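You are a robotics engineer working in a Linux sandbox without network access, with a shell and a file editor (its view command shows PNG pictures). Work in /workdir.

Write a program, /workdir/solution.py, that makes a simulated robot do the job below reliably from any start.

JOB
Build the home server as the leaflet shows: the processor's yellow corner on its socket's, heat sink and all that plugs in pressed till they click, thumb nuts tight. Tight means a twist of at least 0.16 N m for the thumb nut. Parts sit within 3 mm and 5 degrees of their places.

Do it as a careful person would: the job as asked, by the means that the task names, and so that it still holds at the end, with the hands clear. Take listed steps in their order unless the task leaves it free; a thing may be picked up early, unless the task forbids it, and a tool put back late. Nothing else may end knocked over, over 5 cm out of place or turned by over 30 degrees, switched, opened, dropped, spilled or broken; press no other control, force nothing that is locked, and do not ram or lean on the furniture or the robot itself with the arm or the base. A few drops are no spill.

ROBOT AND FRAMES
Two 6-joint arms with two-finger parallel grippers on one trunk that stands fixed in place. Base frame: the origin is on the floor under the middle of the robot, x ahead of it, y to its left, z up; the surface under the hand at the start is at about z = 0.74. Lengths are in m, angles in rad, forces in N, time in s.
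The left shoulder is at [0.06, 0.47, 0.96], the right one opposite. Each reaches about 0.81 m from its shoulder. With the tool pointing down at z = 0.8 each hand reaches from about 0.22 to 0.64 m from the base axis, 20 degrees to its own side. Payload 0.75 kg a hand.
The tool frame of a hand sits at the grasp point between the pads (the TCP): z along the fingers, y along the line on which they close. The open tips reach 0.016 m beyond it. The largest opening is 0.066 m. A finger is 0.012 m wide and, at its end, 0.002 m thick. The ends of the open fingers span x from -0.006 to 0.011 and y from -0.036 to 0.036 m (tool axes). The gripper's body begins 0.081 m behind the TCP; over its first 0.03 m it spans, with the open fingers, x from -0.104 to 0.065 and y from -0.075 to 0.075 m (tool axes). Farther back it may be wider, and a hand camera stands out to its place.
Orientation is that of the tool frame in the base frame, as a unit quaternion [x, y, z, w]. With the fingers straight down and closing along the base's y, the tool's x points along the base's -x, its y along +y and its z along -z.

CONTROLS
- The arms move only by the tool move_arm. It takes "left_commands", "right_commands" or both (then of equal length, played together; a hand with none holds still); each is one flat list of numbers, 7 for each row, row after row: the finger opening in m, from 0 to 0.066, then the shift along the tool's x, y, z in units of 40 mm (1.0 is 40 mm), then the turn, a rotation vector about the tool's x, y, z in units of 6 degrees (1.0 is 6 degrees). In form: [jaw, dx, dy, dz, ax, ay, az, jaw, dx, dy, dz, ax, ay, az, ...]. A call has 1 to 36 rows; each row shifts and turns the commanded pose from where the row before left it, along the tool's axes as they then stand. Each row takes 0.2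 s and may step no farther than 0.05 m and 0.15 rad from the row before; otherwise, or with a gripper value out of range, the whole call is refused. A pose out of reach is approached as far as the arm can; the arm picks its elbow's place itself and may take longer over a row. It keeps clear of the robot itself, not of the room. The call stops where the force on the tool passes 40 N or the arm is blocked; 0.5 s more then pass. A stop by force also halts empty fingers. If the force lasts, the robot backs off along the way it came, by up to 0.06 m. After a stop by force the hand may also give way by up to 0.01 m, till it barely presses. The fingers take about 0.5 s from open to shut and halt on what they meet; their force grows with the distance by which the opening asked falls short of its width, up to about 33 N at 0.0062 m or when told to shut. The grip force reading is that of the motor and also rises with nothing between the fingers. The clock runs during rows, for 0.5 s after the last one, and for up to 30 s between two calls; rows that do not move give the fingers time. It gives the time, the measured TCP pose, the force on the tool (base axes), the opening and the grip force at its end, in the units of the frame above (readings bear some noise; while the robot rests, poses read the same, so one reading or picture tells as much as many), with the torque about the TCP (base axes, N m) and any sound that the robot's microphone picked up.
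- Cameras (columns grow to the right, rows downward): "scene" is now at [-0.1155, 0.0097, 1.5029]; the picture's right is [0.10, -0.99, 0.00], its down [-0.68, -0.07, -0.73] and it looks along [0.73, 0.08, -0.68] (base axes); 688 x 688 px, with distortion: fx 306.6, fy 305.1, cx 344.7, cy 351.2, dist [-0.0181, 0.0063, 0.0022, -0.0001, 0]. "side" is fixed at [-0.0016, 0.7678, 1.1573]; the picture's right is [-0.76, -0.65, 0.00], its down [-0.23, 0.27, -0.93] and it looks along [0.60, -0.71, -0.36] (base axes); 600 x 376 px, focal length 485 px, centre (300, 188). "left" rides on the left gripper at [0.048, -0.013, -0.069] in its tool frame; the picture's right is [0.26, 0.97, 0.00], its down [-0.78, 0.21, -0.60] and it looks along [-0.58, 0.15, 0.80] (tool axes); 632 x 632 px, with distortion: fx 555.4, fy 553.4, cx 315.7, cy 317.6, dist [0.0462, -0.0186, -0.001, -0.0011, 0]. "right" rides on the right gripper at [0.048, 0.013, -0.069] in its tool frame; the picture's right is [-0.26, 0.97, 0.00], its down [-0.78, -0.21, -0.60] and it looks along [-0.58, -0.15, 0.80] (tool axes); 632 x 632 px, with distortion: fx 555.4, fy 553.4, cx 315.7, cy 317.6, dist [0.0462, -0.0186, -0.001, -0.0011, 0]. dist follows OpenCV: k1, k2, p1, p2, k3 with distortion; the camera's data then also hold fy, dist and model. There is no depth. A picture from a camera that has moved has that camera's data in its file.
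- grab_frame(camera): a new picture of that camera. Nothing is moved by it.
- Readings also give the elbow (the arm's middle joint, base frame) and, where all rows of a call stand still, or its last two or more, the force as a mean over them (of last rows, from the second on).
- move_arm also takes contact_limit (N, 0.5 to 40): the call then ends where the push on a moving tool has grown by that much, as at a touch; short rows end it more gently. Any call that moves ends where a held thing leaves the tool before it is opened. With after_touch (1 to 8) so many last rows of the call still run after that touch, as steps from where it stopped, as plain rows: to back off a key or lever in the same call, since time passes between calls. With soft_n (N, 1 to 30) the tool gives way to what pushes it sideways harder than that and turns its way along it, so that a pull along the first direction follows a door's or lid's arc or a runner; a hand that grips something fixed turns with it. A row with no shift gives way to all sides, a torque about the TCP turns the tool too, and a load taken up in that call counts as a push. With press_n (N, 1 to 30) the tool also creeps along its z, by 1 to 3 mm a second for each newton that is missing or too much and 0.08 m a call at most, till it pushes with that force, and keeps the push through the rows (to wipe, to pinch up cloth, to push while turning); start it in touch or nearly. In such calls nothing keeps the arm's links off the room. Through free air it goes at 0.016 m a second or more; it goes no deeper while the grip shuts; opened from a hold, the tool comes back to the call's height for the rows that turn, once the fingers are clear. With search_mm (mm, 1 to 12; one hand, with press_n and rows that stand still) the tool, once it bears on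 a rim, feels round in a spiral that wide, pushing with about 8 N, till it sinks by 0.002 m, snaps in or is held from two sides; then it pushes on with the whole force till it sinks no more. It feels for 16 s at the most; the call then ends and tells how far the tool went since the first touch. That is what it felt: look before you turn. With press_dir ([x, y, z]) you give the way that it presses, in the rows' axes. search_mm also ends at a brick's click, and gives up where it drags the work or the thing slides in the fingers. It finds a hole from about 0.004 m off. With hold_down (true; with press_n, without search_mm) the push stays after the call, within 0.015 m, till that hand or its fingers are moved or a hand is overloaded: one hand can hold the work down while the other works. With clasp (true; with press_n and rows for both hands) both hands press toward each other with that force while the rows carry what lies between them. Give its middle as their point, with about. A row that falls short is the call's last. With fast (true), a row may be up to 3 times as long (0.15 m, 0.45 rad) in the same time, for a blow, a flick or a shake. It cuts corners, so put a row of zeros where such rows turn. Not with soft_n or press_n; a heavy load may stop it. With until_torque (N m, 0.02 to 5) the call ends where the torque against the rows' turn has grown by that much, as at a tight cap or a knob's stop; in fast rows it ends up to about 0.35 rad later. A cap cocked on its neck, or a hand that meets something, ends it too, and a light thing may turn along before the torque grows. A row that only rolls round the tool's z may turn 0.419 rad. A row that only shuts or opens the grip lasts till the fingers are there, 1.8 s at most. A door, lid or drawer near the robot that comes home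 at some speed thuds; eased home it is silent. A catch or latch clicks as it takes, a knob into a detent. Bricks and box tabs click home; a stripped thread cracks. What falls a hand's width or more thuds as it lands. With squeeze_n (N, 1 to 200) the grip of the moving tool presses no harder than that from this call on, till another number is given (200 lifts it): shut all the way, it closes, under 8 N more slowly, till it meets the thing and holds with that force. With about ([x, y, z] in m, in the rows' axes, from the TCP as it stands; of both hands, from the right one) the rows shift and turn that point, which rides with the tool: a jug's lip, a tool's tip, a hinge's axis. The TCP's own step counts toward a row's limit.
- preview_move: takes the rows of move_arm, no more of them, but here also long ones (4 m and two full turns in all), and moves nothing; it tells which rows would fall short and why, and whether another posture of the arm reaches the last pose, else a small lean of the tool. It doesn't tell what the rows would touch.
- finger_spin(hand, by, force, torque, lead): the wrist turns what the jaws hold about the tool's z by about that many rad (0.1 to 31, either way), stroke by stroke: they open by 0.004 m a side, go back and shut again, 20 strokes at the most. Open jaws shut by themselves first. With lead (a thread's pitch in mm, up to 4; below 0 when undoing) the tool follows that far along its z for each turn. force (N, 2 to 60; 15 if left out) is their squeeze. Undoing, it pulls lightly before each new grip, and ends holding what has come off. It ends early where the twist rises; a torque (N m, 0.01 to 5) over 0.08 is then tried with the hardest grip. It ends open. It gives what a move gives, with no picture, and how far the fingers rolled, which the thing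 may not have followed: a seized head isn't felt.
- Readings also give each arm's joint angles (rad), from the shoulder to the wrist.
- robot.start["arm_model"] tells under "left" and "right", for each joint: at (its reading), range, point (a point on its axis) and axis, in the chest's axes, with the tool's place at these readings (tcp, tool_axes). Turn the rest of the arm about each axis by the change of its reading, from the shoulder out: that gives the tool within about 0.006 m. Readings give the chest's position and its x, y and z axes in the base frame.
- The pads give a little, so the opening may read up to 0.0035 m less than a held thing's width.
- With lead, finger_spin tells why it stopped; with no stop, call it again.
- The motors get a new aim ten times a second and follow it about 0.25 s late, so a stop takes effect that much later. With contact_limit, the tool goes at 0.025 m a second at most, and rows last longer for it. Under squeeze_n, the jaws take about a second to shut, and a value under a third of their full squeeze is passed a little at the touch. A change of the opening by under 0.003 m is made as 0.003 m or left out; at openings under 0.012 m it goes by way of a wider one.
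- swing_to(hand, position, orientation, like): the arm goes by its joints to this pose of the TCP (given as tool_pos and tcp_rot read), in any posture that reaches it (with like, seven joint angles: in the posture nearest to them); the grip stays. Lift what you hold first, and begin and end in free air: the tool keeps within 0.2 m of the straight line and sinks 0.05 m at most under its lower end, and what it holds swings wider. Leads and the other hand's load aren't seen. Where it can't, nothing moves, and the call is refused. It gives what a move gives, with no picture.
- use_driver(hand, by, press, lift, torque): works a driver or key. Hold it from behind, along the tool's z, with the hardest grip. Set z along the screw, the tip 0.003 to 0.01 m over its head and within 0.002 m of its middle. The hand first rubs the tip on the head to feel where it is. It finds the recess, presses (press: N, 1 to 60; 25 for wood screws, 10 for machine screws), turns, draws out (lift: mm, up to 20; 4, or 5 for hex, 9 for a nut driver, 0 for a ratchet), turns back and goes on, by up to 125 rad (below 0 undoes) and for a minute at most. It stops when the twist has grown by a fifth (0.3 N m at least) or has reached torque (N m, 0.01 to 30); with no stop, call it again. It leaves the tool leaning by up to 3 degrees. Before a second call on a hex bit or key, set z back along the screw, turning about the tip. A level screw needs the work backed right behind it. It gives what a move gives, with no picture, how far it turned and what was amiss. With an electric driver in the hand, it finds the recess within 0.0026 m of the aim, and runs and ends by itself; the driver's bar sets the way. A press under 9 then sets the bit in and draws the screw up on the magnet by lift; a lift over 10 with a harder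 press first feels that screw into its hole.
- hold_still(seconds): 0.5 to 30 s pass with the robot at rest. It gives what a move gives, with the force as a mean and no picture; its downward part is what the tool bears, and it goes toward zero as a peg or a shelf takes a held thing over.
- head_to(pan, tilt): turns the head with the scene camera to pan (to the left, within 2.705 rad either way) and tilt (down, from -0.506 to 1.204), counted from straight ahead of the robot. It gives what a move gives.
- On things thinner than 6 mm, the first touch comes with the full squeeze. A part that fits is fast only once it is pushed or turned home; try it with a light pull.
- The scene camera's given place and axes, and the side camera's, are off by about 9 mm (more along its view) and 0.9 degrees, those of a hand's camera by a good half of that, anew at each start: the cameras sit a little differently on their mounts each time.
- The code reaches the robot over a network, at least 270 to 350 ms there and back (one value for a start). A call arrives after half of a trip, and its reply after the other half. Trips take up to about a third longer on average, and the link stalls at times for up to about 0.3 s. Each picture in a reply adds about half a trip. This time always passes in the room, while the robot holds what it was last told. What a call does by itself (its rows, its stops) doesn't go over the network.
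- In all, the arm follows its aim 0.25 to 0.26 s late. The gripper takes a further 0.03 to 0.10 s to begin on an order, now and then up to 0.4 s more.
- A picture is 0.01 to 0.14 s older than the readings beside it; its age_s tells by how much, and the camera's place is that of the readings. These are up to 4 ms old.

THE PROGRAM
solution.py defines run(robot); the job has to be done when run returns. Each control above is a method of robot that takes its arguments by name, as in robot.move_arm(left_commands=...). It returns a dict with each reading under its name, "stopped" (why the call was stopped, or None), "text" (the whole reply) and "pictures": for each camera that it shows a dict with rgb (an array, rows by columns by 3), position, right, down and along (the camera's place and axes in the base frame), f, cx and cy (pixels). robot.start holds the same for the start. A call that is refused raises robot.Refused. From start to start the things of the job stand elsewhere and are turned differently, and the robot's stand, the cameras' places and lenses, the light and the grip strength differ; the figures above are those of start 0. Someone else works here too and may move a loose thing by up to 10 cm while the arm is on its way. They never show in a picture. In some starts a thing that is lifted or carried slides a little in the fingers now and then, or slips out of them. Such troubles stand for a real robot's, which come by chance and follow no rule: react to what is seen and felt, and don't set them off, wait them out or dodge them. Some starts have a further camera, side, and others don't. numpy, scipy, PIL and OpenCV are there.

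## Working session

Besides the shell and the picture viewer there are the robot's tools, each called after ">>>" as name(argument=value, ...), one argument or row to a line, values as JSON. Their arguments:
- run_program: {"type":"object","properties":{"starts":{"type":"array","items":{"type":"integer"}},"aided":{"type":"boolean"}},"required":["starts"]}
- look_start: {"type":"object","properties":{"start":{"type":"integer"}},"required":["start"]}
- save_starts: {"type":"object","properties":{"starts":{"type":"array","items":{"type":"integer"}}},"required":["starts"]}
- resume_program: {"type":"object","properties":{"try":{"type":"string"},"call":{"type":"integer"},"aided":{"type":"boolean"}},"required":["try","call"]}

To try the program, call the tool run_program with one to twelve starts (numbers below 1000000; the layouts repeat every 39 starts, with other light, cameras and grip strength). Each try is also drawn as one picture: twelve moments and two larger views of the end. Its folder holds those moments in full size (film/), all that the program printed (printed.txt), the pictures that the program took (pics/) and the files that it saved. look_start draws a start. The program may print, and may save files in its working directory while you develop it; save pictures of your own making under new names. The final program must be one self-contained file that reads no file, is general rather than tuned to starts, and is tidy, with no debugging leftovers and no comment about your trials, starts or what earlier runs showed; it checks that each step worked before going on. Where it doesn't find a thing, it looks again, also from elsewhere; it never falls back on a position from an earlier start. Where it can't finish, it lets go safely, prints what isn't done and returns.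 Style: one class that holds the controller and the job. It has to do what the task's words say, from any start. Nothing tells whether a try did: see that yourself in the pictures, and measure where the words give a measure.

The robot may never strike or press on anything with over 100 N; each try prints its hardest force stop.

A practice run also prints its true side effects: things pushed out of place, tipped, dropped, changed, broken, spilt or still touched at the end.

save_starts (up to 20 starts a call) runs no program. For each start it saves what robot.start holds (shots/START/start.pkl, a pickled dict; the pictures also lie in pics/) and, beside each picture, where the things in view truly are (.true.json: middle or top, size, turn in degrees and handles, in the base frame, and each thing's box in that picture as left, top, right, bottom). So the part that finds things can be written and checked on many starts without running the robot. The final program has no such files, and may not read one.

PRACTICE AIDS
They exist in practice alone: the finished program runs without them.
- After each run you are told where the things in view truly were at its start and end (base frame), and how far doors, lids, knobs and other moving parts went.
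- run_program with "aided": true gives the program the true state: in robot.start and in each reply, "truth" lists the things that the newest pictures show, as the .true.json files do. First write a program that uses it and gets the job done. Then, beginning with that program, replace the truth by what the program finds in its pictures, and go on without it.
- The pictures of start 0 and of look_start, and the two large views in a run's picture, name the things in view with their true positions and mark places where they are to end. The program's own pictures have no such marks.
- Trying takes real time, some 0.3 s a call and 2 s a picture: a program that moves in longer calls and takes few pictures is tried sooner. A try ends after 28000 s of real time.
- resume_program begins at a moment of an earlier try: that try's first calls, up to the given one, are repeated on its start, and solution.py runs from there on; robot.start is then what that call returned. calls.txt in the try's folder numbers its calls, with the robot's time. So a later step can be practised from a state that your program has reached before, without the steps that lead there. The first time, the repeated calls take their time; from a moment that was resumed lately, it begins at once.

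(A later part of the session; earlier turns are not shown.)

```bash
cd /workdir && cat src/10_geom.py src/20_arm.py src/30_models.py
```

```text
"""Builds the home server: finds the parts by matching edge models to the pictures, and fits them one by one."""
import itertools

import cv2
import numpy as np
from scipy.spatial.transform import Rotation

MM = 0.001
DEG = np.pi / 180
UNITS = np.array([MM] * 3 + [DEG] * 3)
UP = np.array([0.0, 0.0, 1.0])
DOWN = np.diag([-1.0, 1.0, -1.0])
TABLE_Z = 0.74
SIDES = ("left", "right")


# ---------------------------------------------------------------- poses

def spin(vector):
    return cv2.Rodrigues(np.asarray(vector, float))[0]


def rot(axis, angle):
    return spin(np.eye(3)["xyz".index(axis)] * angle)


def rotvec(matrix):
    return Rotation.from_matrix(matrix).as_rotvec()


def frame(place=(0, 0, 0), axes=None):
    pose = np.eye(4)
    pose[:3, 3] = place
    if axes is not None:
        pose[:3, :3] = axes
    return pose


def twist(six):
    return frame(six[:3], spin(six[3:]))


def untwist(pose):
    return np.r_[pose[:3, 3], rotvec(pose[:3, :3])]


def inv(pose):
    return frame(-pose[:3, :3].T @ pose[:3, 3], pose[:3, :3].T)


def adjoint(pose):
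    """Takes a small twist from the frame that pose describes to the frame that pose is given in."""
    axes = pose[:3, :3]
    return np.block([[axes, np.cross(pose[:3, 3], axes.T).T], [np.zeros((3, 3)), axes]])


def carry(pose, points):
    return np.asarray(points, float) @ pose[:3, :3].T + pose[:3, 3]


def shifted(pose, by):
    return frame(pose[:3, 3] + by, pose[:3, :3])


def raised(pose, by):
    return shifted(pose, UP * by)


def apart(goal, pose):
    """The shift and turn (base axes) that lead from pose to goal."""
    return np.r_[goal[:3, 3] - pose[:3, 3], rotvec(goal[:3, :3] @ pose[:3, :3].T)]


def between(start, end, share):
    step = apart(end, start) * share
    return frame(start[:3, 3] + step[:3], spin(step[3:]) @ start[:3, :3])


def yaw_of(pose):
    return np.arctan2(pose[1, 0], pose[0, 0])


def lying(x, y, yaw, z=TABLE_Z):
    return frame((x, y, z), rot("z", yaw))


def spot(place):
    """An unturned pose from a place in mm."""
    return frame(np.array(place) * MM)


def wrap(angle, period=2 * np.pi):
    return (angle + period / 2) % period - period / 2


def norm(vector):
    return float(np.linalg.norm(vector))


def other(side):
    return SIDES[1 - SIDES.index(side)]


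def spread_of(sigmas):
    """The covariance of a twist from its six standard errors in mm and degrees."""
    return np.diag((np.array(sigmas, float) * UNITS) ** 2)


# ---------------------------------------------------------------- the arms' geometry

JOINTS = [0, 1, 3, 4, 5, 6]
STRAIGHTEST_ELBOW = 0.48
FLATTEST_WRIST = 0.3


def links_of(chain, angles):
    """The pose of the link after each joint, counted from where it is at the angles "at"."""
    link, links = np.eye(4), []
    for point, axis, angle in zip(chain["point"], chain["axis"], angles - chain["at"]):
        turn = spin(axis * angle)
        link = link @ frame(point - turn @ point, turn)
        links.append(link)
    return links


def chain_of(model, chest):
    """An arm's six axes and its tool in the base frame, with the wrist's three joints at zero."""
    axes = np.array(model["axis"])[JOINTS]
    chain = {"at": np.array(model["at"])[JOINTS], "point": np.array(model["point"])[JOINTS] + chest,
             "axis": axes / np.linalg.norm(axes, axis=1)[:, None]}
    tool = frame(np.array(model["tcp"]) + chest, Rotation.from_matrix(np.array(model["tool_axes"]).T).as_matrix())
    at = np.r_[chain["at"][:3], 0, 0, 0]
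    links = links_of(chain, at)
    limits = np.array(model["range"])[JOINTS] + [0.07, -0.07]
    limits[2, 0], limits[3], limits[4, 0] = STRAIGHTEST_ELBOW, (-2.0, 2.0), FLATTEST_WRIST
    return {"at": at, "limits": limits, "tool": links[-1] @ tool,
            "point": np.array([carry(link, point) for link, point in zip(links, chain["point"])]),
            "axis": np.array([link[:3, :3] @ axis for link, axis in zip(links, chain["axis"])])}


def forward(chain, angles):
    return links_of(chain, angles)[-1] @ chain["tool"]


def jacobian(chain, angles):
    """The tool's shift and turn (base axes) with each joint."""
    links = np.array(links_of(chain, angles))
    axes = np.einsum("jab,jb->ja", links[:, :3, :3], chain["axis"])
    points = np.einsum("jab,jb->ja", links[:, :3, :3], chain["point"]) + links[:, :3, 3]
    return np.r_[np.cross(axes, (links[-1] @ chain["tool"])[:3, 3] - points).T, axes.T]


def inverse(chain, goal):
    """The joint angles (elbow up, wrist bent down) that put the tool at goal, or None if it is out of reach."""
    shoulder, elbow, wrist = chain["point"][[1, 2, 4]]
    ahead = np.cross(chain["axis"][1], UP)
    upper, lower = (complex(link @ ahead, link[2]) for link in (elbow - shoulder, wrist - elbow))
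    aim = carry(goal @ inv(chain["tool"]), wrist) - shoulder
    span = complex(np.hypot(aim[0], aim[1]), aim[2])
    bend = (abs(upper) ** 2 + abs(span) ** 2 - abs(lower) ** 2) / (2 * abs(upper) * abs(span))
    if abs(bend) >= 1:
        return None
    new_upper = span / abs(span) * abs(upper) * np.exp(1j * np.arccos(bend))
    swing = wrap(np.arctan2(aim[1], aim[0]) - np.arctan2(ahead[1], ahead[0]))
    lean, dip = np.angle(upper / new_upper), np.angle(lower / (span - new_upper))
    roll, pitch = chain["axis"][3], chain["axis"][4]
    basis = np.c_[roll, pitch, np.cross(roll, pitch)]
    forearm = rot("z", swing) @ spin(chain["axis"][1] * dip)
    rest = basis.T @ forearm.T @ goal[:3, :3] @ chain["tool"][:3, :3].T @ basis
    angles = chain["at"] + [swing * chain["axis"][0, 2], lean, dip - lean, np.arctan2(rest[1, 0], -rest[2, 0]),
                            np.arccos(np.clip(rest[0, 0], -1, 1)), np.arctan2(rest[0, 1], rest[0, 2])]
    inside = (angles > chain["limits"][:, 0]).all() and (angles < chain["limits"][:, 1]).all()
    return angles if inside else None


def ease_of(chain, angles):
    """From 0 for a posture at a joint's limit to 1 for one that is well inside them all."""
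    room = np.minimum(angles - chain["limits"][:, 0], chain["limits"][:, 1] - angles)
    return float(np.clip(room / [0.2, 0.2, 0.45, 0.8, 0.35, 0.2], 0, 1).min())


# ---------------------------------------------------------------- the things' shapes (mm; X right, Y away, Z up)

TABLE, WOOD, HOLDER = (135, 150, 155), (190, 165, 115), (170, 145, 100)
BLACK, GREY, GOLD, COPPER = (42, 44, 46), (75, 75, 80), (190, 150, 50), (195, 120, 60)
SHINY = (np.nan,) * 3  # may show in any colour
GLASS = (0.7, 0.76, 0.82)  # lets this share of the colour behind it through
SIGNS = (-1, 1)
POSTS = {"far left": (-102, 82), "near left": (-102, -82), "far right": (102, 82), "near right": (102, -82)}
SOCKET = (-52, -40)
YELLOW_CORNER = np.array([-14, -14, 4]) * MM


def block(x, y, z, colour, trust=1.0, is_round=False):
    return {"low": np.array([min(x), min(y), min(z)], float), "high": np.array([max(x), max(y), max(z)], float),
            "colour": colour, "trust": trust, "round": is_round, "shade": 0.62}


def slab(x, y, half_x, half_y, z, colour, trust=1.0):
    return block((x - half_x, x + half_x), (y - half_y, y + half_y), z, colour, trust)


def rod(x, y, radius, z, colour, trust=1.0):
    return block((x - radius, x + radius), (y - radius, y + radius), z, colour, trust, True)


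def moved(blocks, by):
    return [{**b, "low": b["low"] + by, "high": b["high"] + by} for b in blocks]


def guides(x, y, half_x, half_y, depth, wall, z, colour, trust=1.0):
    """The two U-shaped guides that take a card's ends."""
    blocks = []
    for end in SIGNS:
        outer = y + end * half_y
        blocks.append(block((x - half_x, x + half_x), (outer, outer - end * wall), z, colour, trust))
        blocks += [block((x + s * half_x, x + s * (half_x - wall)), (outer, outer - end * depth), z, colour, trust)
                   for s in SIGNS]
    return blocks


def card(thick, long, tall, tongue, colour, tray, slot, mouth):
    half = long / 2
    blocks = [slab(0, 0, thick / 2, half, (5.8, tall), colour), block((-0.9, 0.9), tongue, (0, 5.8), GOLD, 0.4),
              block((-thick / 2 - 0.1, thick / 2 + 0.1), (-half - 0.1, 8.5 - half), (tall - 8.5, tall + 0.1), GREY)]
    return {"kind": "card", "blocks": blocks, "size": (thick, long, tall), "on": "parts tray",
            "home": (*tray, 5), "seat": (*slot, 16.5), "mouth": mouth, "entry": mouth - 21.5}


def tube(post, across):
    return {"kind": "tube", "size": (14, 14, 118), "on": "cover tray", "home": (across, 108, 4),
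            "blocks": [rod(0, 0, 7.1, (1, 118), (60, 60, 62)), rod(0, 0, 7.1, (0, 1), (60, 60, 62), 3),
                       rod(0, 0, 3.4, (117, 118.05), (10, 10, 10))],
            "seat": (*POSTS[post], 8), "entry": 132}


def nut(post, tray):
    return {"kind": "nut", "size": (24, 24, 14), "on": "parts tray", "home": (*tray, 4),
            "blocks": [{**rod(0, 0, 12.25, (4.2, 14), (205, 160, 35)), "shade": np.nan},
                       rod(0, 0, 8, (0, 4.2), GOLD, 0), rod(0, 0, 3.3, (13, 14.05), (60, 38, 10))],
            "seat": (*POSTS[post], 130), "entry": 10}


PARTS = {
    "processor": {
        "kind": "processor", "size": (36, 36, 4), "on": "parts tray", "home": (85, 5, 16), "seat": (*SOCKET, 21),
        "entry": 3, "blocks": [slab(0, 0, 18, 18, (0, 4), (182, 187, 192))]},
    "heat sink": {
        "kind": "heat sink", "size": (50, 50, 30), "on": "parts tray", "home": (-70, -95, 4), "seat": (*SOCKET, 26),
        "entry": 11,
        "blocks": [slab(0, 0, 25, 25, (0, 5), (60, 36, 18)), slab(0, 0, 38, 7, (0, 4), COPPER, 2),
                   *(rod(s * 32, 0, 2.8, (3, 4.05), (70, 70, 45), 2) for s in SIGNS),
                   *({**slab(3.5 * k, 0, 0.5, 25, (5, 30), COPPER, 1 if abs(k) == 7 else 0.15), "shade": 0.3}
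                     for k in range(-7, 8))]},
    "first memory module": card(5, 68, 35, (-29, 29), (110, 70, 150), (-95, 5), (8, -40), 32),
    "second memory module": card(5, 68, 35, (-29, 29), (110, 70, 150), (-55, 5), (35, -40), 32),
    "controller card": card(5, 62, 65, (-26, -4), (205, 208, 200), (25, 5), (72, 41), 36),
    "network card": card(5, 62, 60, (-26, -4), (55, 140, 140), (-15, 5), (64, -40), 36),
    "boot stick": {
        "kind": "stick", "size": (8, 18, 41), "on": "parts tray", "home": (85, 100, 4.5), "seat": (-76, 41, 16.5),
        "entry": 7.5,
        "blocks": [slab(0, 0, 3.9, 8.9, (8, 41), (215, 120, 55)), slab(0, 0, 1.5, 4.3, (0, 8), SHINY, 0.4)]},
    "grey drive": card(7, 70, 105, (-29, 4), (165, 168, 172), (-55, 100), (39, 41), 52),
    "blue drive": card(7, 70, 105, (-29, 4), (70, 100, 185), (25, 100), (11, 41), 52),
    "yellow drive": card(7, 70, 105, (-29, 4), (215, 185, 55), (-95, 100), (-17, 41), 52),
    "red drive": card(7, 70, 105, (-29, 4), (190, 70, 70), (-15, 100), (-45, 41), 52),
    **{f"{post} spacer tube": tube(post, across) for post, across in zip(POSTS, (-90, 30, -30, 90))},
    "clear cover": {
        "kind": "cover", "size": (230, 190, 26), "on": "cover tray", "home": (0, -40, 18), "seat": (0, 0, 126),
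        "entry": 14,
        "blocks": [slab(0, 0, 115, 95, (3.7, 4), GLASS), slab(0, 0, 34, 6.4, (4, 26), SHINY, 2),
                   *(rod(x, y, 3.9, (3, 4.05), SHINY) for x, y in POSTS.values())]},
    **{f"{post} thumb nut": nut(post, tray) for post, tray in (("far right", (85, -115)), ("near right", (85, -60)),
                                                               ("near left", (25, -115)), ("far left", (25, -60)))},
}
TRAYS = ("parts tray", "cover tray")
CARDS = [part for part in PARTS.values() if part["kind"] == "card"]


def chassis_blocks():
    x, y = SOCKET
    blocks = [slab(0, 0, 115, 95, (0, 8), GREY), slab(0, 0, 93, 83, (14, 16.1), (60, 135, 90)),
              slab(x, y, 21.5, 21.5, (16, 21), GREY), slab(-76, 41, 4.6, 7.6, (16, 24.2), SHINY, 0.5)]
    blocks += [rod(*post, 2.9, (8, 140), SHINY, 0.6) for post in POSTS.values()]
    blocks += [rod(x + s * 32, y, 2, (16, 37), SHINY, 0.5) for s in SIGNS]
    for s, t in itertools.product(SIGNS, SIGNS):
        blocks += [block((x + s * 21.5, x + s * a), (y + t * 21.5, y + t * b), (21, 24), GREY)
                   for a, b in ((19.4, 11), (11, 19.4))]
    for part in CARDS:
        (thick, long, _), (x, y, _) = part["size"], part["seat"]
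        blocks += guides(x, y, thick / 2 + 3.3, long / 2 + 3.35, 7, 2, (16, part["mouth"]), BLACK)
        blocks.append(slab(x, y, thick / 2 + 0.3, long / 2 + 1, (16, 22), BLACK))
    return blocks


def tray_blocks():
    return [slab(0, 0, 128, 148, (0, 4), WOOD, 0),
            *(slab(s * 128.25, 0, 1.75, 144, (0, 12), WOOD, 0.5) for s in SIGNS),
            *(slab(0, s * 148.25, 124, 1.75, (0, 12), WOOD, 0.5) for s in SIGNS)]


def holder_blocks():
    blocks = [slab(85, 5, 14, 14, (4, 16), HOLDER, 0.2), slab(85, 100, 7, 11, (4, 12), HOLDER, 0.2)]
    for part in CARDS:
        (thick, long, _), (x, y, _) = part["size"], part["home"]
        blocks += guides(x, y, thick / 2 + 5, long / 2 + 5, 10, 4.6, (4, 23.7), HOLDER, 0.5)
    return blocks


SHAPES = {"chassis": chassis_blocks(), "parts tray": tray_blocks() + holder_blocks(),
          "cover tray": tray_blocks() + [slab(0, -40 + s * 50, 100, 5, (4, 18), WOOD, 0.3) for s in SIGNS],
          **{name: part["blocks"] for name, part in PARTS.items()}}

STAND = [block((100, 190), (-400, 400), (780, 835), GREY)]

# A finger's sections, from the tip back: z, x from, x to, and how far its two faces lie outside the opening.
FINGER = np.array([(16, -0.2, 7.8, 0, 1.8), (-36, -26, 18.5, 4, 24), (-42, -28, 24, 4.5, 25),
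                   (-47, -29, 27, 5, 25), (-52, -29, 28, 5.5, 25), (-57, -25, 24, 6, 25)])


def hand_blocks(side, gap):
    """The gripper, its two cameras and the wrist in the tool's frame, with the fingers gap (m) apart."""
    blocks = [block((-29, 23), (-75, 75), (-75, -96), GREY, 0), block((-35, 33), (-75, 75), (-96, -101), GREY, 0),
              slab(44, -16 if side == "left" else 16, 23, 17, (-70, -95), GREY, 0),
              block((-108, -30), (-22, 22), (-96, -136), GREY, 0), slab(-3, 0, 33, 30, (-101, -230), GREY, 0)]
    for front, back in itertools.pairwise((16, 11, 5, -3, -12, -24, -40, -75)):
        low, high, _, thick = (np.interp(-max(back, -52), -FINGER[:, 0], column) for column in FINGER[:, 1:].T)
        blocks += [block((low, high), (s * gap / MM / 2, s * (gap / MM / 2 + thick)), (front, back), GREY, 0)
                   for s in SIGNS]
    return blocks


def bounds(blocks):
    return np.array([b["low"] for b in blocks]) * MM, np.array([b["high"] for b in blocks]) * MM


def skin(blocks, spacing=6.0):
    """Points on the blocks' sides and tops."""
    points = []
    for b in blocks:
        counts = np.maximum(np.ceil((b["high"] - b["low"]) / spacing).astype(int), 1) + 1
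        share = np.stack(np.meshgrid(*(np.linspace(0, 1, n) for n in counts)), -1).reshape(-1, 3)
        share = share[(share[:, :2] % 1 == 0).any(1) | (share[:, 2] == 1)]
        if b["round"]:
            away = share[:, :2] - 0.5
            share[:, :2] = 0.5 + away * np.minimum(1, 0.5 / np.maximum(np.linalg.norm(away, axis=1), 1e-6))[:, None]
        points.append(b["low"] + share * (b["high"] - b["low"]))
    points = np.concatenate(points)
    return points[np.unique(np.round(points / 2), axis=0, return_index=True)[1]] * MM


def room_around(boxes, pose, points, far=0.03):
    """How far (up to far) the points are from the boxes and the boxes' corners from the table; negative inside."""
    low, high = boxes
    lowest = pose[2, 3] + np.minimum(low * pose[2, :3], high * pose[2, :3]).sum(1).min()
    near = carry(inv(pose), points[points[:, 2] > lowest - far]).astype(np.float32)
    near = near[((near > low.min(0) - far) & (near < high.max(0) + far)).all(1)][:, None]
    if not len(near):
        return min(far, lowest - TABLE_Z)
    outside = np.maximum(low.astype(np.float32) - near, near - high.astype(np.float32))
    distance = np.sqrt((np.maximum(outside, 0) ** 2).sum(2)) + np.minimum(outside.max(2), 0)
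    return min(far, lowest - TABLE_Z, float(distance.min()))


def grip_at(point, heading, tilt):
    """The tool's pose with the middle of its tips' ends at point (mm), leaning by tilt towards heading (degrees)."""
    axes = rot("z", heading * DEG) @ rot("y", -tilt * DEG) @ DOWN
    return frame((np.array(point, float) - axes @ (3, 0, 16)) * MM, axes)


def grips_of(name, at_home):
    """The ways to hold a part: the tool's pose in its frame, the width between the pads, and a cost.

    At home the processor lies on a pedestal, which lets the fingertips reach past its underside."""
    kind, (across, long, tall) = PARTS[name]["kind"], PARTS[name]["size"]
    grips = []
    if kind == "card":
        depth = 17 if tall < 40 else 22
        for heading, tilt, along in itertools.product((90, -90), range(0, 41, 8), (-12, -6, 0, 6, 12)):
            ahead = along + np.sign(heading) * depth / 2 * np.tan(tilt * DEG)
            grips.append((grip_at((0, ahead, tall - depth), heading, tilt), across, tilt / 60 + abs(along) / 50))
    elif kind == "tube":
        grips = [(grip_at((13 * np.sin(tilt * DEG), 0, tall - 26 + tilt / 8), 0, tilt), across, tilt / 120)
                 for tilt in range(0, 61, 6)]
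    elif kind == "cover":
        grips = [(grip_at((8 * np.tan(tilt * DEG), 0, 8), 0, tilt), 12.8, tilt / 60) for tilt in range(0, 37, 6)]
    elif kind == "nut":
        grips = [(frame((0, 0, 0.019), DOWN), across, 0)]
        grips += [(grip_at((tilt / 10, 0, 3 + tilt / 14), 0, tilt), across, 0.7 + tilt / 40) for tilt in (8, 16)]
    else:
        low = {"processor": 0.5 - 3.5 * at_home, "heat sink": 12, "stick": 24}[kind]
        for heading, tilt in itertools.product((0, 90, 180, 270), range(0, 25, 6)):
            width = across if heading % 180 else long
            grips.append((grip_at((0, 0, low + 4 * np.sin(tilt * DEG)), heading, tilt), width, tilt / 60))
    return [(pose, width * MM, cost) for pose, width, cost in grips]


def handles_of(name):
    """The ways to hold the chassis by a post, or a tray by its outer rim, so as to slide it; each with a cost."""
    if name != "chassis":
        across = 128.25 * (-1 if name == "parts tray" else 1)
        return [(grip_at((across, along, 6 + 4 * np.sin(tilt * DEG)), heading, tilt), abs(along - 10) / 70 + tilt / 90)
                for along, heading, tilt in itertools.product(range(-80, 101, 10), (90, -90), (0, 15, 30))]
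    grips = []
    for (x, y), heading, tilt in itertools.product(POSTS.values(), range(0, 360, 20), (0, 25, 40, 55)):
        ahead = rot("z", heading * DEG)[:, 0] * (9 * np.sin(tilt * DEG) + 2 * (tilt > 0))
        grips.append((grip_at(ahead + (x, y, 58 - tilt / 4), heading, tilt), abs(tilt - 25) / 100))
    return grips


def inner_rim(tray, sign):
    """How far (y) a tray reaches towards the middle from the left (sign 1) or the right (sign -1)."""
    return sign * (sign * carry(tray, [(s * 0.13, t * 0.15, 0) for s in SIGNS for t in SIGNS])[:, 1]).min()


def kind_of(name):
    return PARTS[name]["kind"] if name in PARTS else name


def hand_for(name):
    """The hand that fits a part: the one beside its tray or, for a nut, beside its post."""
    on_right = PARTS[name]["seat"][0] > 0 if kind_of(name) == "nut" else PARTS[name]["on"] == "cover tray"
    return SIDES[on_right]


def turns_of(name):
    """The turns about its upright axis that leave a part the same."""
    count = {"tube": 24, "nut": 12, "cover": 2}.get(kind_of(name), 1)
    return [frame(axes=rot("z", 2 * np.pi * k / count)) for k in range(count)]
```

```bash
cd /workdir && cat src/50_class.py
```

```text
# ---------------------------------------------------------------- the controller and the job

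STIFFNESS = np.array([43.0, 265.0, 227.0, 78.0, 37.0, 10.4])
SAG = np.array([0.0, -0.012, -0.006, 0.0, -0.008, 0.0])
SLACK = np.array([0.008, 0.022, 0.016, 0.004, 0.0, 0.008])
STICKY = np.array([True] * 3 + [False] * 3)
LIFTING = np.array([False, True, True, False, False, False])
FICKLE = np.array([0.002, 0.004, 0.004])
STEADY = np.array([0.0006, 0.0008, 0.001, 0.002, 0.002, 0.002])
OPEN, NUT_OPENING = 0.066, 0.037
PINCH = np.array([0.003, 0, 0.008])
TIGHT = 0.21
PLUGS = ("heat sink", "card", "stick")
REACH = {"tube": 0.738, "cover": 0.66, "nut": 0.572}
PLAINLY = {"cover": 0.55, "tube": 0.4, "nut": 0.4, "heat sink": 0.4, "processor": 0.4}


class Trouble(Exception):
    """A step did not work out."""


class ServerBuilder:
    """Keeps a joint estimate of the arms' errors and of all the things' poses, and does the job by it."""

    def __init__(self, robot):
        self.robot = robot
        start = robot.start
        self.chain = {side: chain_of(start["arm_model"][side], np.array(start["chest position"])) for side in SIDES}
        self.angles, self.gap, self.force = {}, {}, {}
        self.note(start)
        self.trend = {side: np.zeros(6) for side in SIDES}
        self.slack = {side: SLACK.copy() for side in SIDES}
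        self.sag = {side: SAG.copy() for side in SIDES}
        self.asked = dict(self.angles)
        self.aim = {side: self.angles[side] + SAG for side in SIDES}
        self.jaw = {side: OPEN for side in SIDES}
        self.held = {side: None for side in SIDES}
        self.mounts = {side: [inv(self.tool_read(side)) @ camera_pose(start["pictures"][side])] for side in SIDES}
        names = [f"{side} {what}" for side in SIDES for what in ("joints", "play", "camera")]
        names += ["scene camera", *SHAPES]
        self.index = {name: slice(6 * k, 6 * k + 6) for k, name in enumerate(names)}
        self.cov = np.zeros((6 * len(names), 6 * len(names)))
        self.value, self.parent = {}, {}
        for side in SIDES:
            self.believe(f"{side} joints", np.zeros(6), np.eye(6) * (1.8 * DEG) ** 2)
            self.believe(f"{side} play", np.zeros(6), np.eye(6) * 0.0006 ** 2)
            self.believe(f"{side} camera", self.mounts[side][0], spread_of((5, 5, 5, 0.6, 0.6, 0.6)), side)
        self.nested, self.fitted, self.sought = set(), set(), set()
        self.cache, self.bound, self.home = {}, {}, {}
        self.stand = skin(STAND, 15)
        self.table_edge = None
        self.heard = ""

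    # ------------------------------------------------------------ what is known

    def believe(self, name, value, doubt, parent=None):
        """Starts anew on one entry of the estimate."""
        at = self.index[name]
        self.value[name], self.parent[name] = value, parent
        self.cov[at, :] = self.cov[:, at] = 0
        self.cov[at, at] = doubt

    def loosen(self, name, doubt):
        self.cov[self.index[name], self.index[name]] += doubt

    def true_angles(self, side):
        return self.angles[side] + self.value[f"{side} joints"] + self.value[f"{side} play"]

    def tool_read(self, side):
        return forward(self.chain[side], self.angles[side])

    def where(self, name):
        """The pose of a hand, a camera or a thing in the base frame."""
        if name is None:
            return np.eye(4)
        if name in SIDES:
            return forward(self.chain[name], self.true_angles(name))
        return self.where(self.parent[name]) @ self.value[name]

    def rates(self, name):
        """How that pose twists, in its own frame, with the estimate's errors."""
        rates = np.zeros((6, len(self.cov)))
        if name in SIDES:
            own = np.kron(np.eye(2), self.where(name)[:3, :3].T) @ jacobian(self.chain[name], self.true_angles(name))
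            rates[:, self.index[f"{name} joints"]] = rates[:, self.index[f"{name} play"]] = own
        elif name is not None:
            rates = adjoint(inv(self.value[name])) @ self.rates(self.parent[name])
            rates[:, self.index[name]] += np.eye(6)
        return rates

    def relative(self, name, base):
        pose = inv(self.where(base)) @ self.where(name)
        return pose, self.rates(name) - adjoint(inv(pose)) @ self.rates(base)

    def rests_on(self, name, parent, doubt):
        """Notes that a thing, where it now is, has passed to another support."""
        pose, rates = self.relative(name, parent)
        at, shared = self.index[name], rates @ self.cov
        self.cov[at, :], self.cov[:, at] = shared, shared.T
        self.cov[at, at] = shared @ rates.T + doubt
        self.value[name], self.parent[name] = pose, parent
        self.nested.discard(name)

    def things(self):
        return [name for name in SHAPES if name in self.value]

    def model(self, name):
        """A thing's edge model, with the parts that sit in their places on it."""
        riders = tuple((part, part in self.fitted) for part in PARTS
                       if part in self.nested and self.parent[part] == name)
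        if (name, riders) not in self.cache:
            blocks = list(SHAPES[name])
            for part, fitted in riders:
                blocks += moved(SHAPES[part], PARTS[part]["seat" if fitted else "home"])
            self.cache[name, riders] = solid(blocks, 1.2 if name in PARTS else 2.5)
        return self.cache[name, riders]

    def obstacles(self, ignore=()):
        """Points on all the things that stand about."""
        clouds = [self.stand]
        for name in self.things():
            if name not in ignore and self.parent[name] not in SIDES:
                if name not in self.cache:
                    self.cache[name] = skin(SHAPES[name])
                clouds.append(carry(self.where(name), self.cache[name]))
        return np.concatenate(clouds)

    # ------------------------------------------------------------ looking

    def look(self, camera):
        pic = dict(self.robot.grab_frame(camera=camera)["pictures"][camera])
        pic["camera"] = f"{camera} camera"
        if camera == "scene":
            if pic["camera"] in self.value:
                self.believe(pic["camera"], self.value[pic["camera"]], spread_of((2, 2, 3, 0.15, 0.15, 0.15)))
            else:
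                self.believe(pic["camera"], camera_pose(pic), spread_of((7, 7, 12, 0.8, 0.8, 0.8)))
            return pic
        self.mounts[camera].append(inv(self.tool_read(camera)) @ camera_pose(pic))
        first = self.mounts[camera][0]
        mount = first @ twist(np.median([untwist(inv(first) @ later) for later in self.mounts[camera]], 0))
        self.angles[camera] = self.refined(camera, (camera_pose(pic) @ inv(mount))[:3, 3])
        blur = self.cov[self.index[pic["camera"]], self.index[pic["camera"]]][:3, :3].trace() ** 0.5
        size = 2 * int(7 + 3 * blur / MM) + 1
        pic["hidden"] = cv2.dilate(finger_mask(pic, self.value[pic["camera"]], self.gap[camera]),
                                   cv2.getStructuringElement(cv2.MORPH_ELLIPSE, (size, size)))
        return pic

    def surroundings(self, pic, name):
        """The models of all else that may hide a thing or stand behind it, with their poses in the camera."""
        camera = inv(self.where(pic["camera"]))
        others = [(self.model(thing), camera @ self.where(thing)) for thing in self.things()
                  if thing not in (name, "clear cover") and thing not in self.nested]
        if name in self.nested:
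            self.nested.remove(name)
            others = self.surroundings(pic, name)
            self.nested.add(name)
            return others
        return others + [(solid(hand_blocks(side, self.gap[side])), camera @ self.where(side))
                         for side in SIDES if pic["camera"] != f"{side} camera"]

    def match(self, pic, name, extra=0.0):
        """Fits a thing's model to a picture, starting from the estimate; extra widens the search."""
        pose, rates = self.relative(name, pic["camera"])
        doubt = rates @ self.cov @ rates.T + spread_of((0.12, 0.12, 0.12, 0.04, 0.04, 0.04)) + extra
        found = seek(pic, self.model(name), pose, doubt, self.surroundings(pic, name))
        return {**found, "name": name, "extra": extra, "doubt": doubt, "rates": rates,
                "move": untwist(inv(pose) @ found["pose"])}

    def accept(self, found):
        """Takes a fit into the estimate."""
        self.loosen(found["name"], found["extra"])
        belief = np.linalg.inv(found["doubt"])
        gain = self.cov @ found["rates"].T @ belief
        left = np.linalg.inv(belief + found["info"])
        self.cov -= gain @ (found["doubt"] - left) @ gain.T
        self.cov = (self.cov + self.cov.T) / 2
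        step = gain @ found["move"]
        for name, value in self.value.items():
            part = step[self.index[name]]
            self.value[name] = value @ twist(part) if value.ndim == 2 else value + part

    def see(self, pic, name, widths=(0.0,), least=0.4, enough=0.6):
        """Looks for a thing near where it is thought to be, ever more widely; gives the share of it found, or 0."""
        best = None
        for extra in widths:
            found = self.match(pic, name, extra)
            needed = least if best is None else best["share"] + 0.06 + 4 * norm((found["move"] - best["move"])[:3])
            if found["count"] >= 9 and found["share"] >= needed:
                best = found
                if found["share"] >= enough:
                    break
        if best is None:
            return 0.0
        self.accept(best)
        return best["share"]

    def hunt(self, pic, name, around, radius, least=0.4, swing=np.pi):
        """Searches a picture for a thing that stands within radius of a pose, turned by up to swing either way."""
        parent, before = self.parent[name], (self.value.get(name), self.cov.copy())
        guesses, step = scan(pic, self.model(name), inv(self.where(pic["camera"])), around, radius,
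                             min(swing, np.pi / len(turns_of(name))))
        taken = [self.where(twin)[:2, 3] for twin in self.things() if twin != name and kind_of(twin) == kind_of(name)]
        if name in PARTS:
            points, boxes = self.obstacles(ignore=(name,)), bounds(SHAPES[name])
            guesses = [guess for guess in guesses if room_around(boxes, raised(guess, 0.003), points) > -0.003]
        # The cover lies flat on its rails or, less likely, aslant on the tray's rim.
        stances = [(3, 1, 0) if name in PARTS else (1, 0.05, 0)]
        stances = [(1, 0.3, 0), (5, 4, 0.08)] if name == "clear cover" else stances
        best = {"worth": least}
        for guess, (height, lean, handicap) in itertools.product(guesses, stances):
            if all(norm(guess[:2, 3] - place) > 0.012 for place in taken):
                close = spread_of((step / MM / 2, step / MM / 2, height, lean, lean, 2))
                self.believe(name, inv(self.where(parent)) @ guess, close, parent)
                found = self.match(pic, name)
                if found["count"] >= 12 and found["share"] - handicap >= best["worth"]:
                    best = {**found, "worth": found["share"] - handicap, "guess": self.value[name], "close": close}
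        if "guess" not in best:
            self.value[name], self.cov = before
            if before[0] is None:
                del self.value[name]
            return False
        wide = spread_of((40, 40, 0, 0, 0, 15))
        self.believe(name, best["guess"], best["close"], parent)
        self.accept({**best, "extra": wide, "doubt": best["doubt"] + wide})
        self.nested.discard(name)
        return True

    def mark_agrees(self, pic):
        """Whether the processor's yellow corner shows where the estimate has it; if not, the estimate is turned."""
        name, turns = "processor", [frame(axes=rot("z", k * np.pi / 2)) for k in range(4)]
        pose = self.relative(name, pic["camera"])[0]
        uv = pixels(pic, np.array([[carry(pose @ turn, YELLOW_CORNER) for turn in turns]])).astype(np.float32)
        yellow = cv2.remap(smooth(pic, 1.5), uv, None, cv2.INTER_LINEAR)[0] @ (0.5, 0.5, -1)
        if yellow.argmax():
            self.believe(name, self.value[name] @ turns[yellow.argmax()], spread_of([1] * 6), self.parent[name])
            self.nested.discard(name)
        return yellow[0] - yellow[1:].max() > 20

    def locate(self, pic, name, least=0.4):
        """Looks for a thing where it was and, if it is not plainly there, wherever it may have been pushed to."""
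        plain = 0.38 if name == "chassis" and "clear cover" in self.fitted else 0.5
        share = self.see(pic, name, [spread_of((s, s, 0, 0, 0, s / 3)) for s in (0.5, 4)], least, plain)
        if share > plain:
            return True
        return self.hunt(pic, name, self.where(name), 0.11, max(share + 0.12, plain - 0.05), 30 * DEG) or share > 0

    # ------------------------------------------------------------ moving

    def refined(self, side, place):
        """The joint readings, which are coarse, mended to agree with the tool's place as read."""
        rates = jacobian(self.chain[side], self.angles[side])[:3]
        miss = place - self.tool_read(side)[:3, 3]
        return self.angles[side] + rates.T @ np.linalg.solve(rates @ rates.T + 0.04 ** 2 * np.eye(3), miss)

    def note(self, reply):
        for side in SIDES:
            self.angles[side] = np.array(reply[f"{side}_joint angles"])[JOINTS]
            self.angles[side] = self.refined(side, np.array(reply[f"{side}_tool_pos"]))
            self.gap[side] = reply[f"{side}_finger_gap"]
            self.force[side] = np.array(reply[f"{side}_force"])

    def call(self, control, **arguments):
        before = dict(self.angles)
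        reply = getattr(self.robot, control)(**arguments)
        self.note(reply)
        self.heard += str(reply.get("heard") or "")
        for side in SIDES:
            travel = norm(self.angles[side] - before[side])
            self.believe(f"{side} play", np.zeros(6), np.eye(6) * 0.0006 ** 2)
            self.loosen(f"{side} joints", np.eye(6) * min(travel, 1.0) * 0.0003 ** 2)
        return reply

    def solve(self, side, pose):
        """The readings at which the tool truly is at pose, or None."""
        angles = inverse(self.chain[side], pose)
        return None if angles is None else angles - self.value[f"{side} joints"]

    def play(self, aims, step=0.035, still=1, **options):
        """Leads the arms' commands through lists of joint angles, in rows of at most step (m)."""
        tracks = {side: [self.aim[side]] for side in aims}
        for stage in zip(*aims.values()):
            count = 1
            for side, aim in zip(aims, stage):
                span = tracks[side][-1] + np.linspace(0, 1, 4)[:, None] * (aim - tracks[side][-1])
                moves = [apart(b, a) for a, b in itertools.pairwise(forward(self.chain[side], q) for q in span)]
                longest = max(max(norm(move[:3]) / step, norm(move[3:]) / min(0.125, 6 * step)) for move in moves)
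                count = max(count, int(3 * longest) + 1)
            for side, aim in zip(aims, stage):
                tracks[side] += list(np.linspace(tracks[side][-1], aim, count + 1)[1:])
        rows = {}
        for side, track in tracks.items():
            track += track[-1:] * still
            poses = [forward(self.chain[side], angles) for angles in track]
            rows[side] = [np.r_[self.jaw[side], untwist(inv(a) @ b) / ([0.04] * 3 + [6 * DEG] * 3)]
                          for a, b in itertools.pairwise(poses)]
        total = len(rows[side])
        for first in range(0, total, 36):
            reply = self.call("move_arm", **options, **{f"{side}_commands": np.ravel(part[first:first + 36]).tolist()
                                                        for side, part in rows.items()})
            for side, track in tracks.items():
                self.aim[side] = track[min(first + 36, total)]
                if reply["stopped"]:
                    self.aim[side] = self.angles[side] + self.sag[side]
            if reply["stopped"]:
                break
        return reply

    def lead(self, side, angles):
        """By how much the commands must run ahead of the joints; the shoulder rubs more as the arm reaches out."""
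        reach = norm((forward(self.chain[side], angles)[:3, 3] - self.chain[side]["point"][1])[:2])
        return self.trend[side] * self.slack[side] / 2 * [1, 0.25 + reach / 0.6, 1, 1, 1, 1]

    def aims_for(self, side, postures):
        """Commands that bring the joints to these readings in turn, in spite of their friction."""
        aims, last = [], np.where(STICKY, self.angles[side], self.asked[side])
        for posture in postures:
            moving = np.abs(posture - last) > STEADY
            self.trend[side] = np.where(moving, np.sign(posture - last), self.trend[side])
            last = np.where(moving | ~STICKY, posture, last)
            aims.append(last + self.sag[side] + self.lead(side, last))
        self.asked[side] = last
        return aims

    def drive(self, side, path, free=True, **options):
        """Moves an arm through a list of readings; a move that is to be free of any touch teaches sag and friction."""
        before, trend = self.angles[side], self.trend[side]
        stopped = self.play({side: self.aims_for(side, path)}, **options)["stopped"]
        if free and stopped:
            raise Trouble(f"the {side} hand was stopped on its way")
        if free:
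            near = norm(self.asked[side] - before) < 0.15
            beyond = (self.angles[side] - self.asked[side]) * self.trend[side]
            turned = near & STICKY & (trend * self.trend[side] < 0)
            self.slack[side] = np.clip(self.slack[side] - 0.6 * turned * beyond, 0, 2.2 * SLACK)
            sag = self.aim[side] - self.angles[side] - self.lead(side, self.angles[side])
            sag = self.sag[side] + np.where(STICKY, 1, 0.4 if near else 0.8) * (sag - self.sag[side])
            self.sag[side] = np.clip(sag, -0.1, 0.1)

    def learn_friction(self, side):
        """Rocks the big joints to and fro in free air."""
        posture = self.angles[side]
        for way in (1, -1, 1, -1):
            self.drive(side, [posture - way * 0.012 * STICKY], still=2)

    def straight(self, side, goal, start=None):
        """The readings along a straight line to goal, or None."""
        start = self.where(side) if start is None else start
        count = int(max(norm(apart(goal, start)[:3]) / 0.012, norm(apart(goal, start)[3:]) / 0.1)) + 1
        path = [self.solve(side, between(start, goal, k / count)) for k in range(1, count + 1)]
        return None if any(angles is None for angles in path) else path

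    def glide(self, side, goal, step=0.015, **options):
        path = self.straight(side, goal)
        if path is None:
            raise Trouble(f"the {side} hand cannot reach that far")
        self.drive(side, path, step=step, **options)

    def posture_for(self, side, goal, point, height=1.0 * MM, lean=0.9 * DEG, caution=1.0):
        """Readings that put a point of the tool at its place in the pose goal, sparing the joints that stick."""
        scale = np.array([0.5 * MM, 0.5 * MM, height, lean, lean, 0.5 * DEG])
        tool = self.where(side)
        miss = apart(goal @ frame(point), tool @ frame(point)) / scale
        rates = adjoint(frame(-tool[:3, :3] @ point)) @ jacobian(self.chain[side], self.true_angles(side))
        rates /= scale[:, None]
        options = []
        for big in itertools.product((0, 1), repeat=3):
            used = rates * np.r_[big, 1, 1, 1]
            step = np.linalg.solve(used.T @ used + 30 * np.eye(6), used.T @ miss)
            risk = caution * FICKLE * big * np.where(step[:3] * self.trend[side][:3] > 0, 0.35, 1)
            options.append((norm(miss - rates @ step) ** 2 + ((rates[:, :3] * risk) ** 2).sum(), step))
        step = min(options, key=lambda option: option[0])[1]
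        room = self.angles[side][2] - STRAIGHTEST_ELBOW + 0.06
        return self.angles[side] + step * min(1, 0.3 / max(norm(step), 1e-6), max(room, 0) / -min(step[2], -1e-6))

    def settle(self, side, goal, point=(0, 0, 0), within=1.0 * MM, height=1.5 * MM, lean=1.3 * DEG):
        """Brings a point of the tool to its place in the pose goal, in free air; tells whether it got near."""
        for caution in (1, 1, 0.4, 0.4, 0.4, None):
            miss = apart(goal @ frame(point), self.where(side) @ frame(point))
            if caution is None or (norm(miss[:2]) < within and abs(miss[2]) < height and norm(miss[3:]) < lean):
                return norm(miss[:2]) < 0.004 and abs(miss[2]) < 0.006
            self.drive(side, [self.posture_for(side, goal, point, height, caution=caution)], step=0.012, still=2)

    def strain(self, side, point, force):
        """By how much the commands must lead the joints for a point of the tool to push with this force."""
        rates = jacobian(self.chain[side], self.true_angles(side))
        return rates.T @ np.r_[force, np.cross(self.where(side)[:3, :3] @ point, force)] / STIFFNESS

    def bear(self, side, goal, point, forces, guided=False, **options):
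        """Leads the tool to goal and has its point push with each force in turn, by winding up the joints."""
        aim = self.aims_for(side, [self.posture_for(side, goal, point, *(2 * MM, 0.2 * DEG)[:2 * guided])])[0]
        aims = [aim + self.strain(side, point, force) for force in forces]
        return self.play({side: aims}, **{"step": 0.012, "still": 2, **options})

    def relax(self, side, lean=0.0):
        """Takes the load off a hand where it is, but for a lean (N) downward."""
        self.trend[side], self.asked[side] = np.zeros(6), self.angles[side]
        self.play({side: [self.angles[side] + self.sag[side] + self.strain(side, np.zeros(3), -lean * UP)]}, step=0.02)

    def set_jaw(self, side, opening, **options):
        self.jaw[side] = float(np.clip(opening, 0, OPEN))
        return self.call("move_arm", **{f"{side}_commands": [self.jaw[side], 0, 0, 0, 0, 0, 0]}, **options)

    def clearance(self, side, points, gap=None):
        """A function that gives the room round the hand and what it holds, at a pose of the tool."""
        hand = bounds(hand_blocks(side, max(self.gap[side], self.jaw[side]) if gap is None else gap))
        load = self.held[side]
        if load is None:
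            return lambda pose: room_around(hand, pose, points)
        boxes, grasp = bounds(SHAPES[load]), self.value[load]
        return lambda pose: min(room_around(hand, pose, points), room_around(boxes, pose @ grasp, points))

    def in_way_of(self, side):
        """Points on all that a hand must keep clear of: the things, the other hand and its load."""
        blocks, load = hand_blocks(other(side), max(self.gap[other(side)], 0.02)), self.held[other(side)]
        clouds = [self.obstacles(), carry(self.where(other(side)), skin(blocks, 15))]
        return np.concatenate(clouds + ([carry(self.where(load), skin(SHAPES[load]))] if load else []))

    def lifted(self, side, pose, height):
        """Readings that raise the tool from pose to height, drawing it towards its shoulder where they must."""
        inward = self.chain[side]["point"][1] - pose[:3, 3]
        inward *= [1, 1, 0] / np.hypot(*inward[:2])
        path, drawn = [], 0.0
        for rise in np.arange(height - pose[2, 3], 0, -0.015)[::-1]:
            while drawn < 0.2:
                angles = self.solve(side, shifted(pose, UP * rise + inward * drawn))
                if angles is not None:
                    path.append(angles)
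                    break
                drawn += 0.002
        return path

    def lift(self, side, by, step=0.015, start=None):
        start = self.where(side) if start is None else start
        self.drive(side, self.lifted(side, start, start[2, 3] + by), step=step)

    def route(self, side, goal, end):
        """The lowest clear way to a pose and its readings, end: how much it cuts into the margins, and its readings."""
        room, start = self.clearance(side, self.in_way_of(side)), self.where(side)
        ends = [(room(pose) - 0.003, pose) for pose in (start, goal)]
        routes = []
        for height in (0, *np.arange(min(start[2, 3], goal[2, 3]) + 0.03, TABLE_Z + 0.4, 0.03)):
            up, down = self.lifted(side, start, height), self.lifted(side, goal, height)[::-1]
            route = up + up[-1:] + down[:1] + down + [end]
            worst = 0.0
            for a, b in itertools.pairwise([self.angles[side], *route]):
                count = int(np.abs((b - a) * [1, 1, 1, 0.5, 0.5, 0.25]).max() / 0.025) + 2
                for angles in np.linspace(a, b, count)[1:]:
                    pose = forward(self.chain[side], angles + self.value[f"{side} joints"])
                    wanted = min(0.028, *(least + 0.4 * norm(apart(pose, near) * [1, 1, 0, 0.1, 0.1, 0.1])
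                                          for least, near in ends))
                    worst = max(worst, (wanted - room(pose)) / max(wanted, 0.01))
            routes.append((worst + 0.002 * len(routes), route))
            if worst < 0.1:
                break
        return min(routes, key=lambda option: option[0])

    def travel(self, side, goal, end=None, detour=True):
        """Takes the tool to a pose (or its readings, end) in free air, over or round whatever stands in between."""
        end = self.solve(side, goal) if end is None else end
        if end is None:
            raise Trouble(f"the {side} hand cannot reach that far")
        if np.abs(end - self.angles[side]).max() < 0.02 and abs(self.gap[side] - self.jaw[side]) < 0.003:
            return
        risk, route = self.route(side, goal, end)
        if risk > 0.5 and detour:
            self.park(side)
            risk, route = self.route(side, goal, end)
        if risk > 0.85:
            raise Trouble(f"the {side} hand has no clear way")
        last = route[-2] if len(route) > 1 else self.angles[side]
        route.insert(-1, end + (last - end) * min(1, 0.03 / max(norm(last - end), 1e-6)))
        self.drive(side, route, step=0.025 if self.held[side] else 0.04, still=2)

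    def park(self, side, aside=0.36):
        self.travel(side, frame((0.36, aside if side == "left" else -aside, TABLE_Z + 0.31), DOWN), detour=False)

    def view_of(self, side, target, distance, heading, tilt):
        """The tool's pose at which its camera has target in the clear upper part of its picture."""
        axes = rot("z", heading) @ rot("y", -tilt) @ DOWN
        eye = self.value[f"{side} camera"]
        return frame(target - axes @ carry(eye, np.array([0, -0.28, 0.96]) * distance), axes)

    def vantage(self, side, target, distance, heading=None, tilt=0.0):
        """Takes a hand to where its camera sees target, as nearly from the asked direction as it can."""
        away = target - self.chain[side]["point"][1]
        heading = np.arctan2(away[1], away[0]) if heading is None else heading
        room = self.clearance(side, self.in_way_of(side), None if self.held[side] else OPEN)
        ways = itertools.product(np.arange(-180, 180, 15) * DEG, np.arange(-10, 51, 10) * DEG, (1, 1.2, 1.45))
        for turn, lean, farther in sorted(ways, key=lambda w: abs(w[0]) + 2 * abs(w[1] - tilt) + 2 * w[2]):
            pose = self.view_of(side, target, distance * farther, heading + turn, lean)
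            angles = self.solve(side, pose)
            if angles is not None and ease_of(self.chain[side], angles) > 0.15 and room(pose) >= 0.03:
                if not self.held[side] and room(self.where(side)) > 0.01:
                    self.jaw[side] = OPEN
                self.travel(side, pose)
                return True
        return False
```

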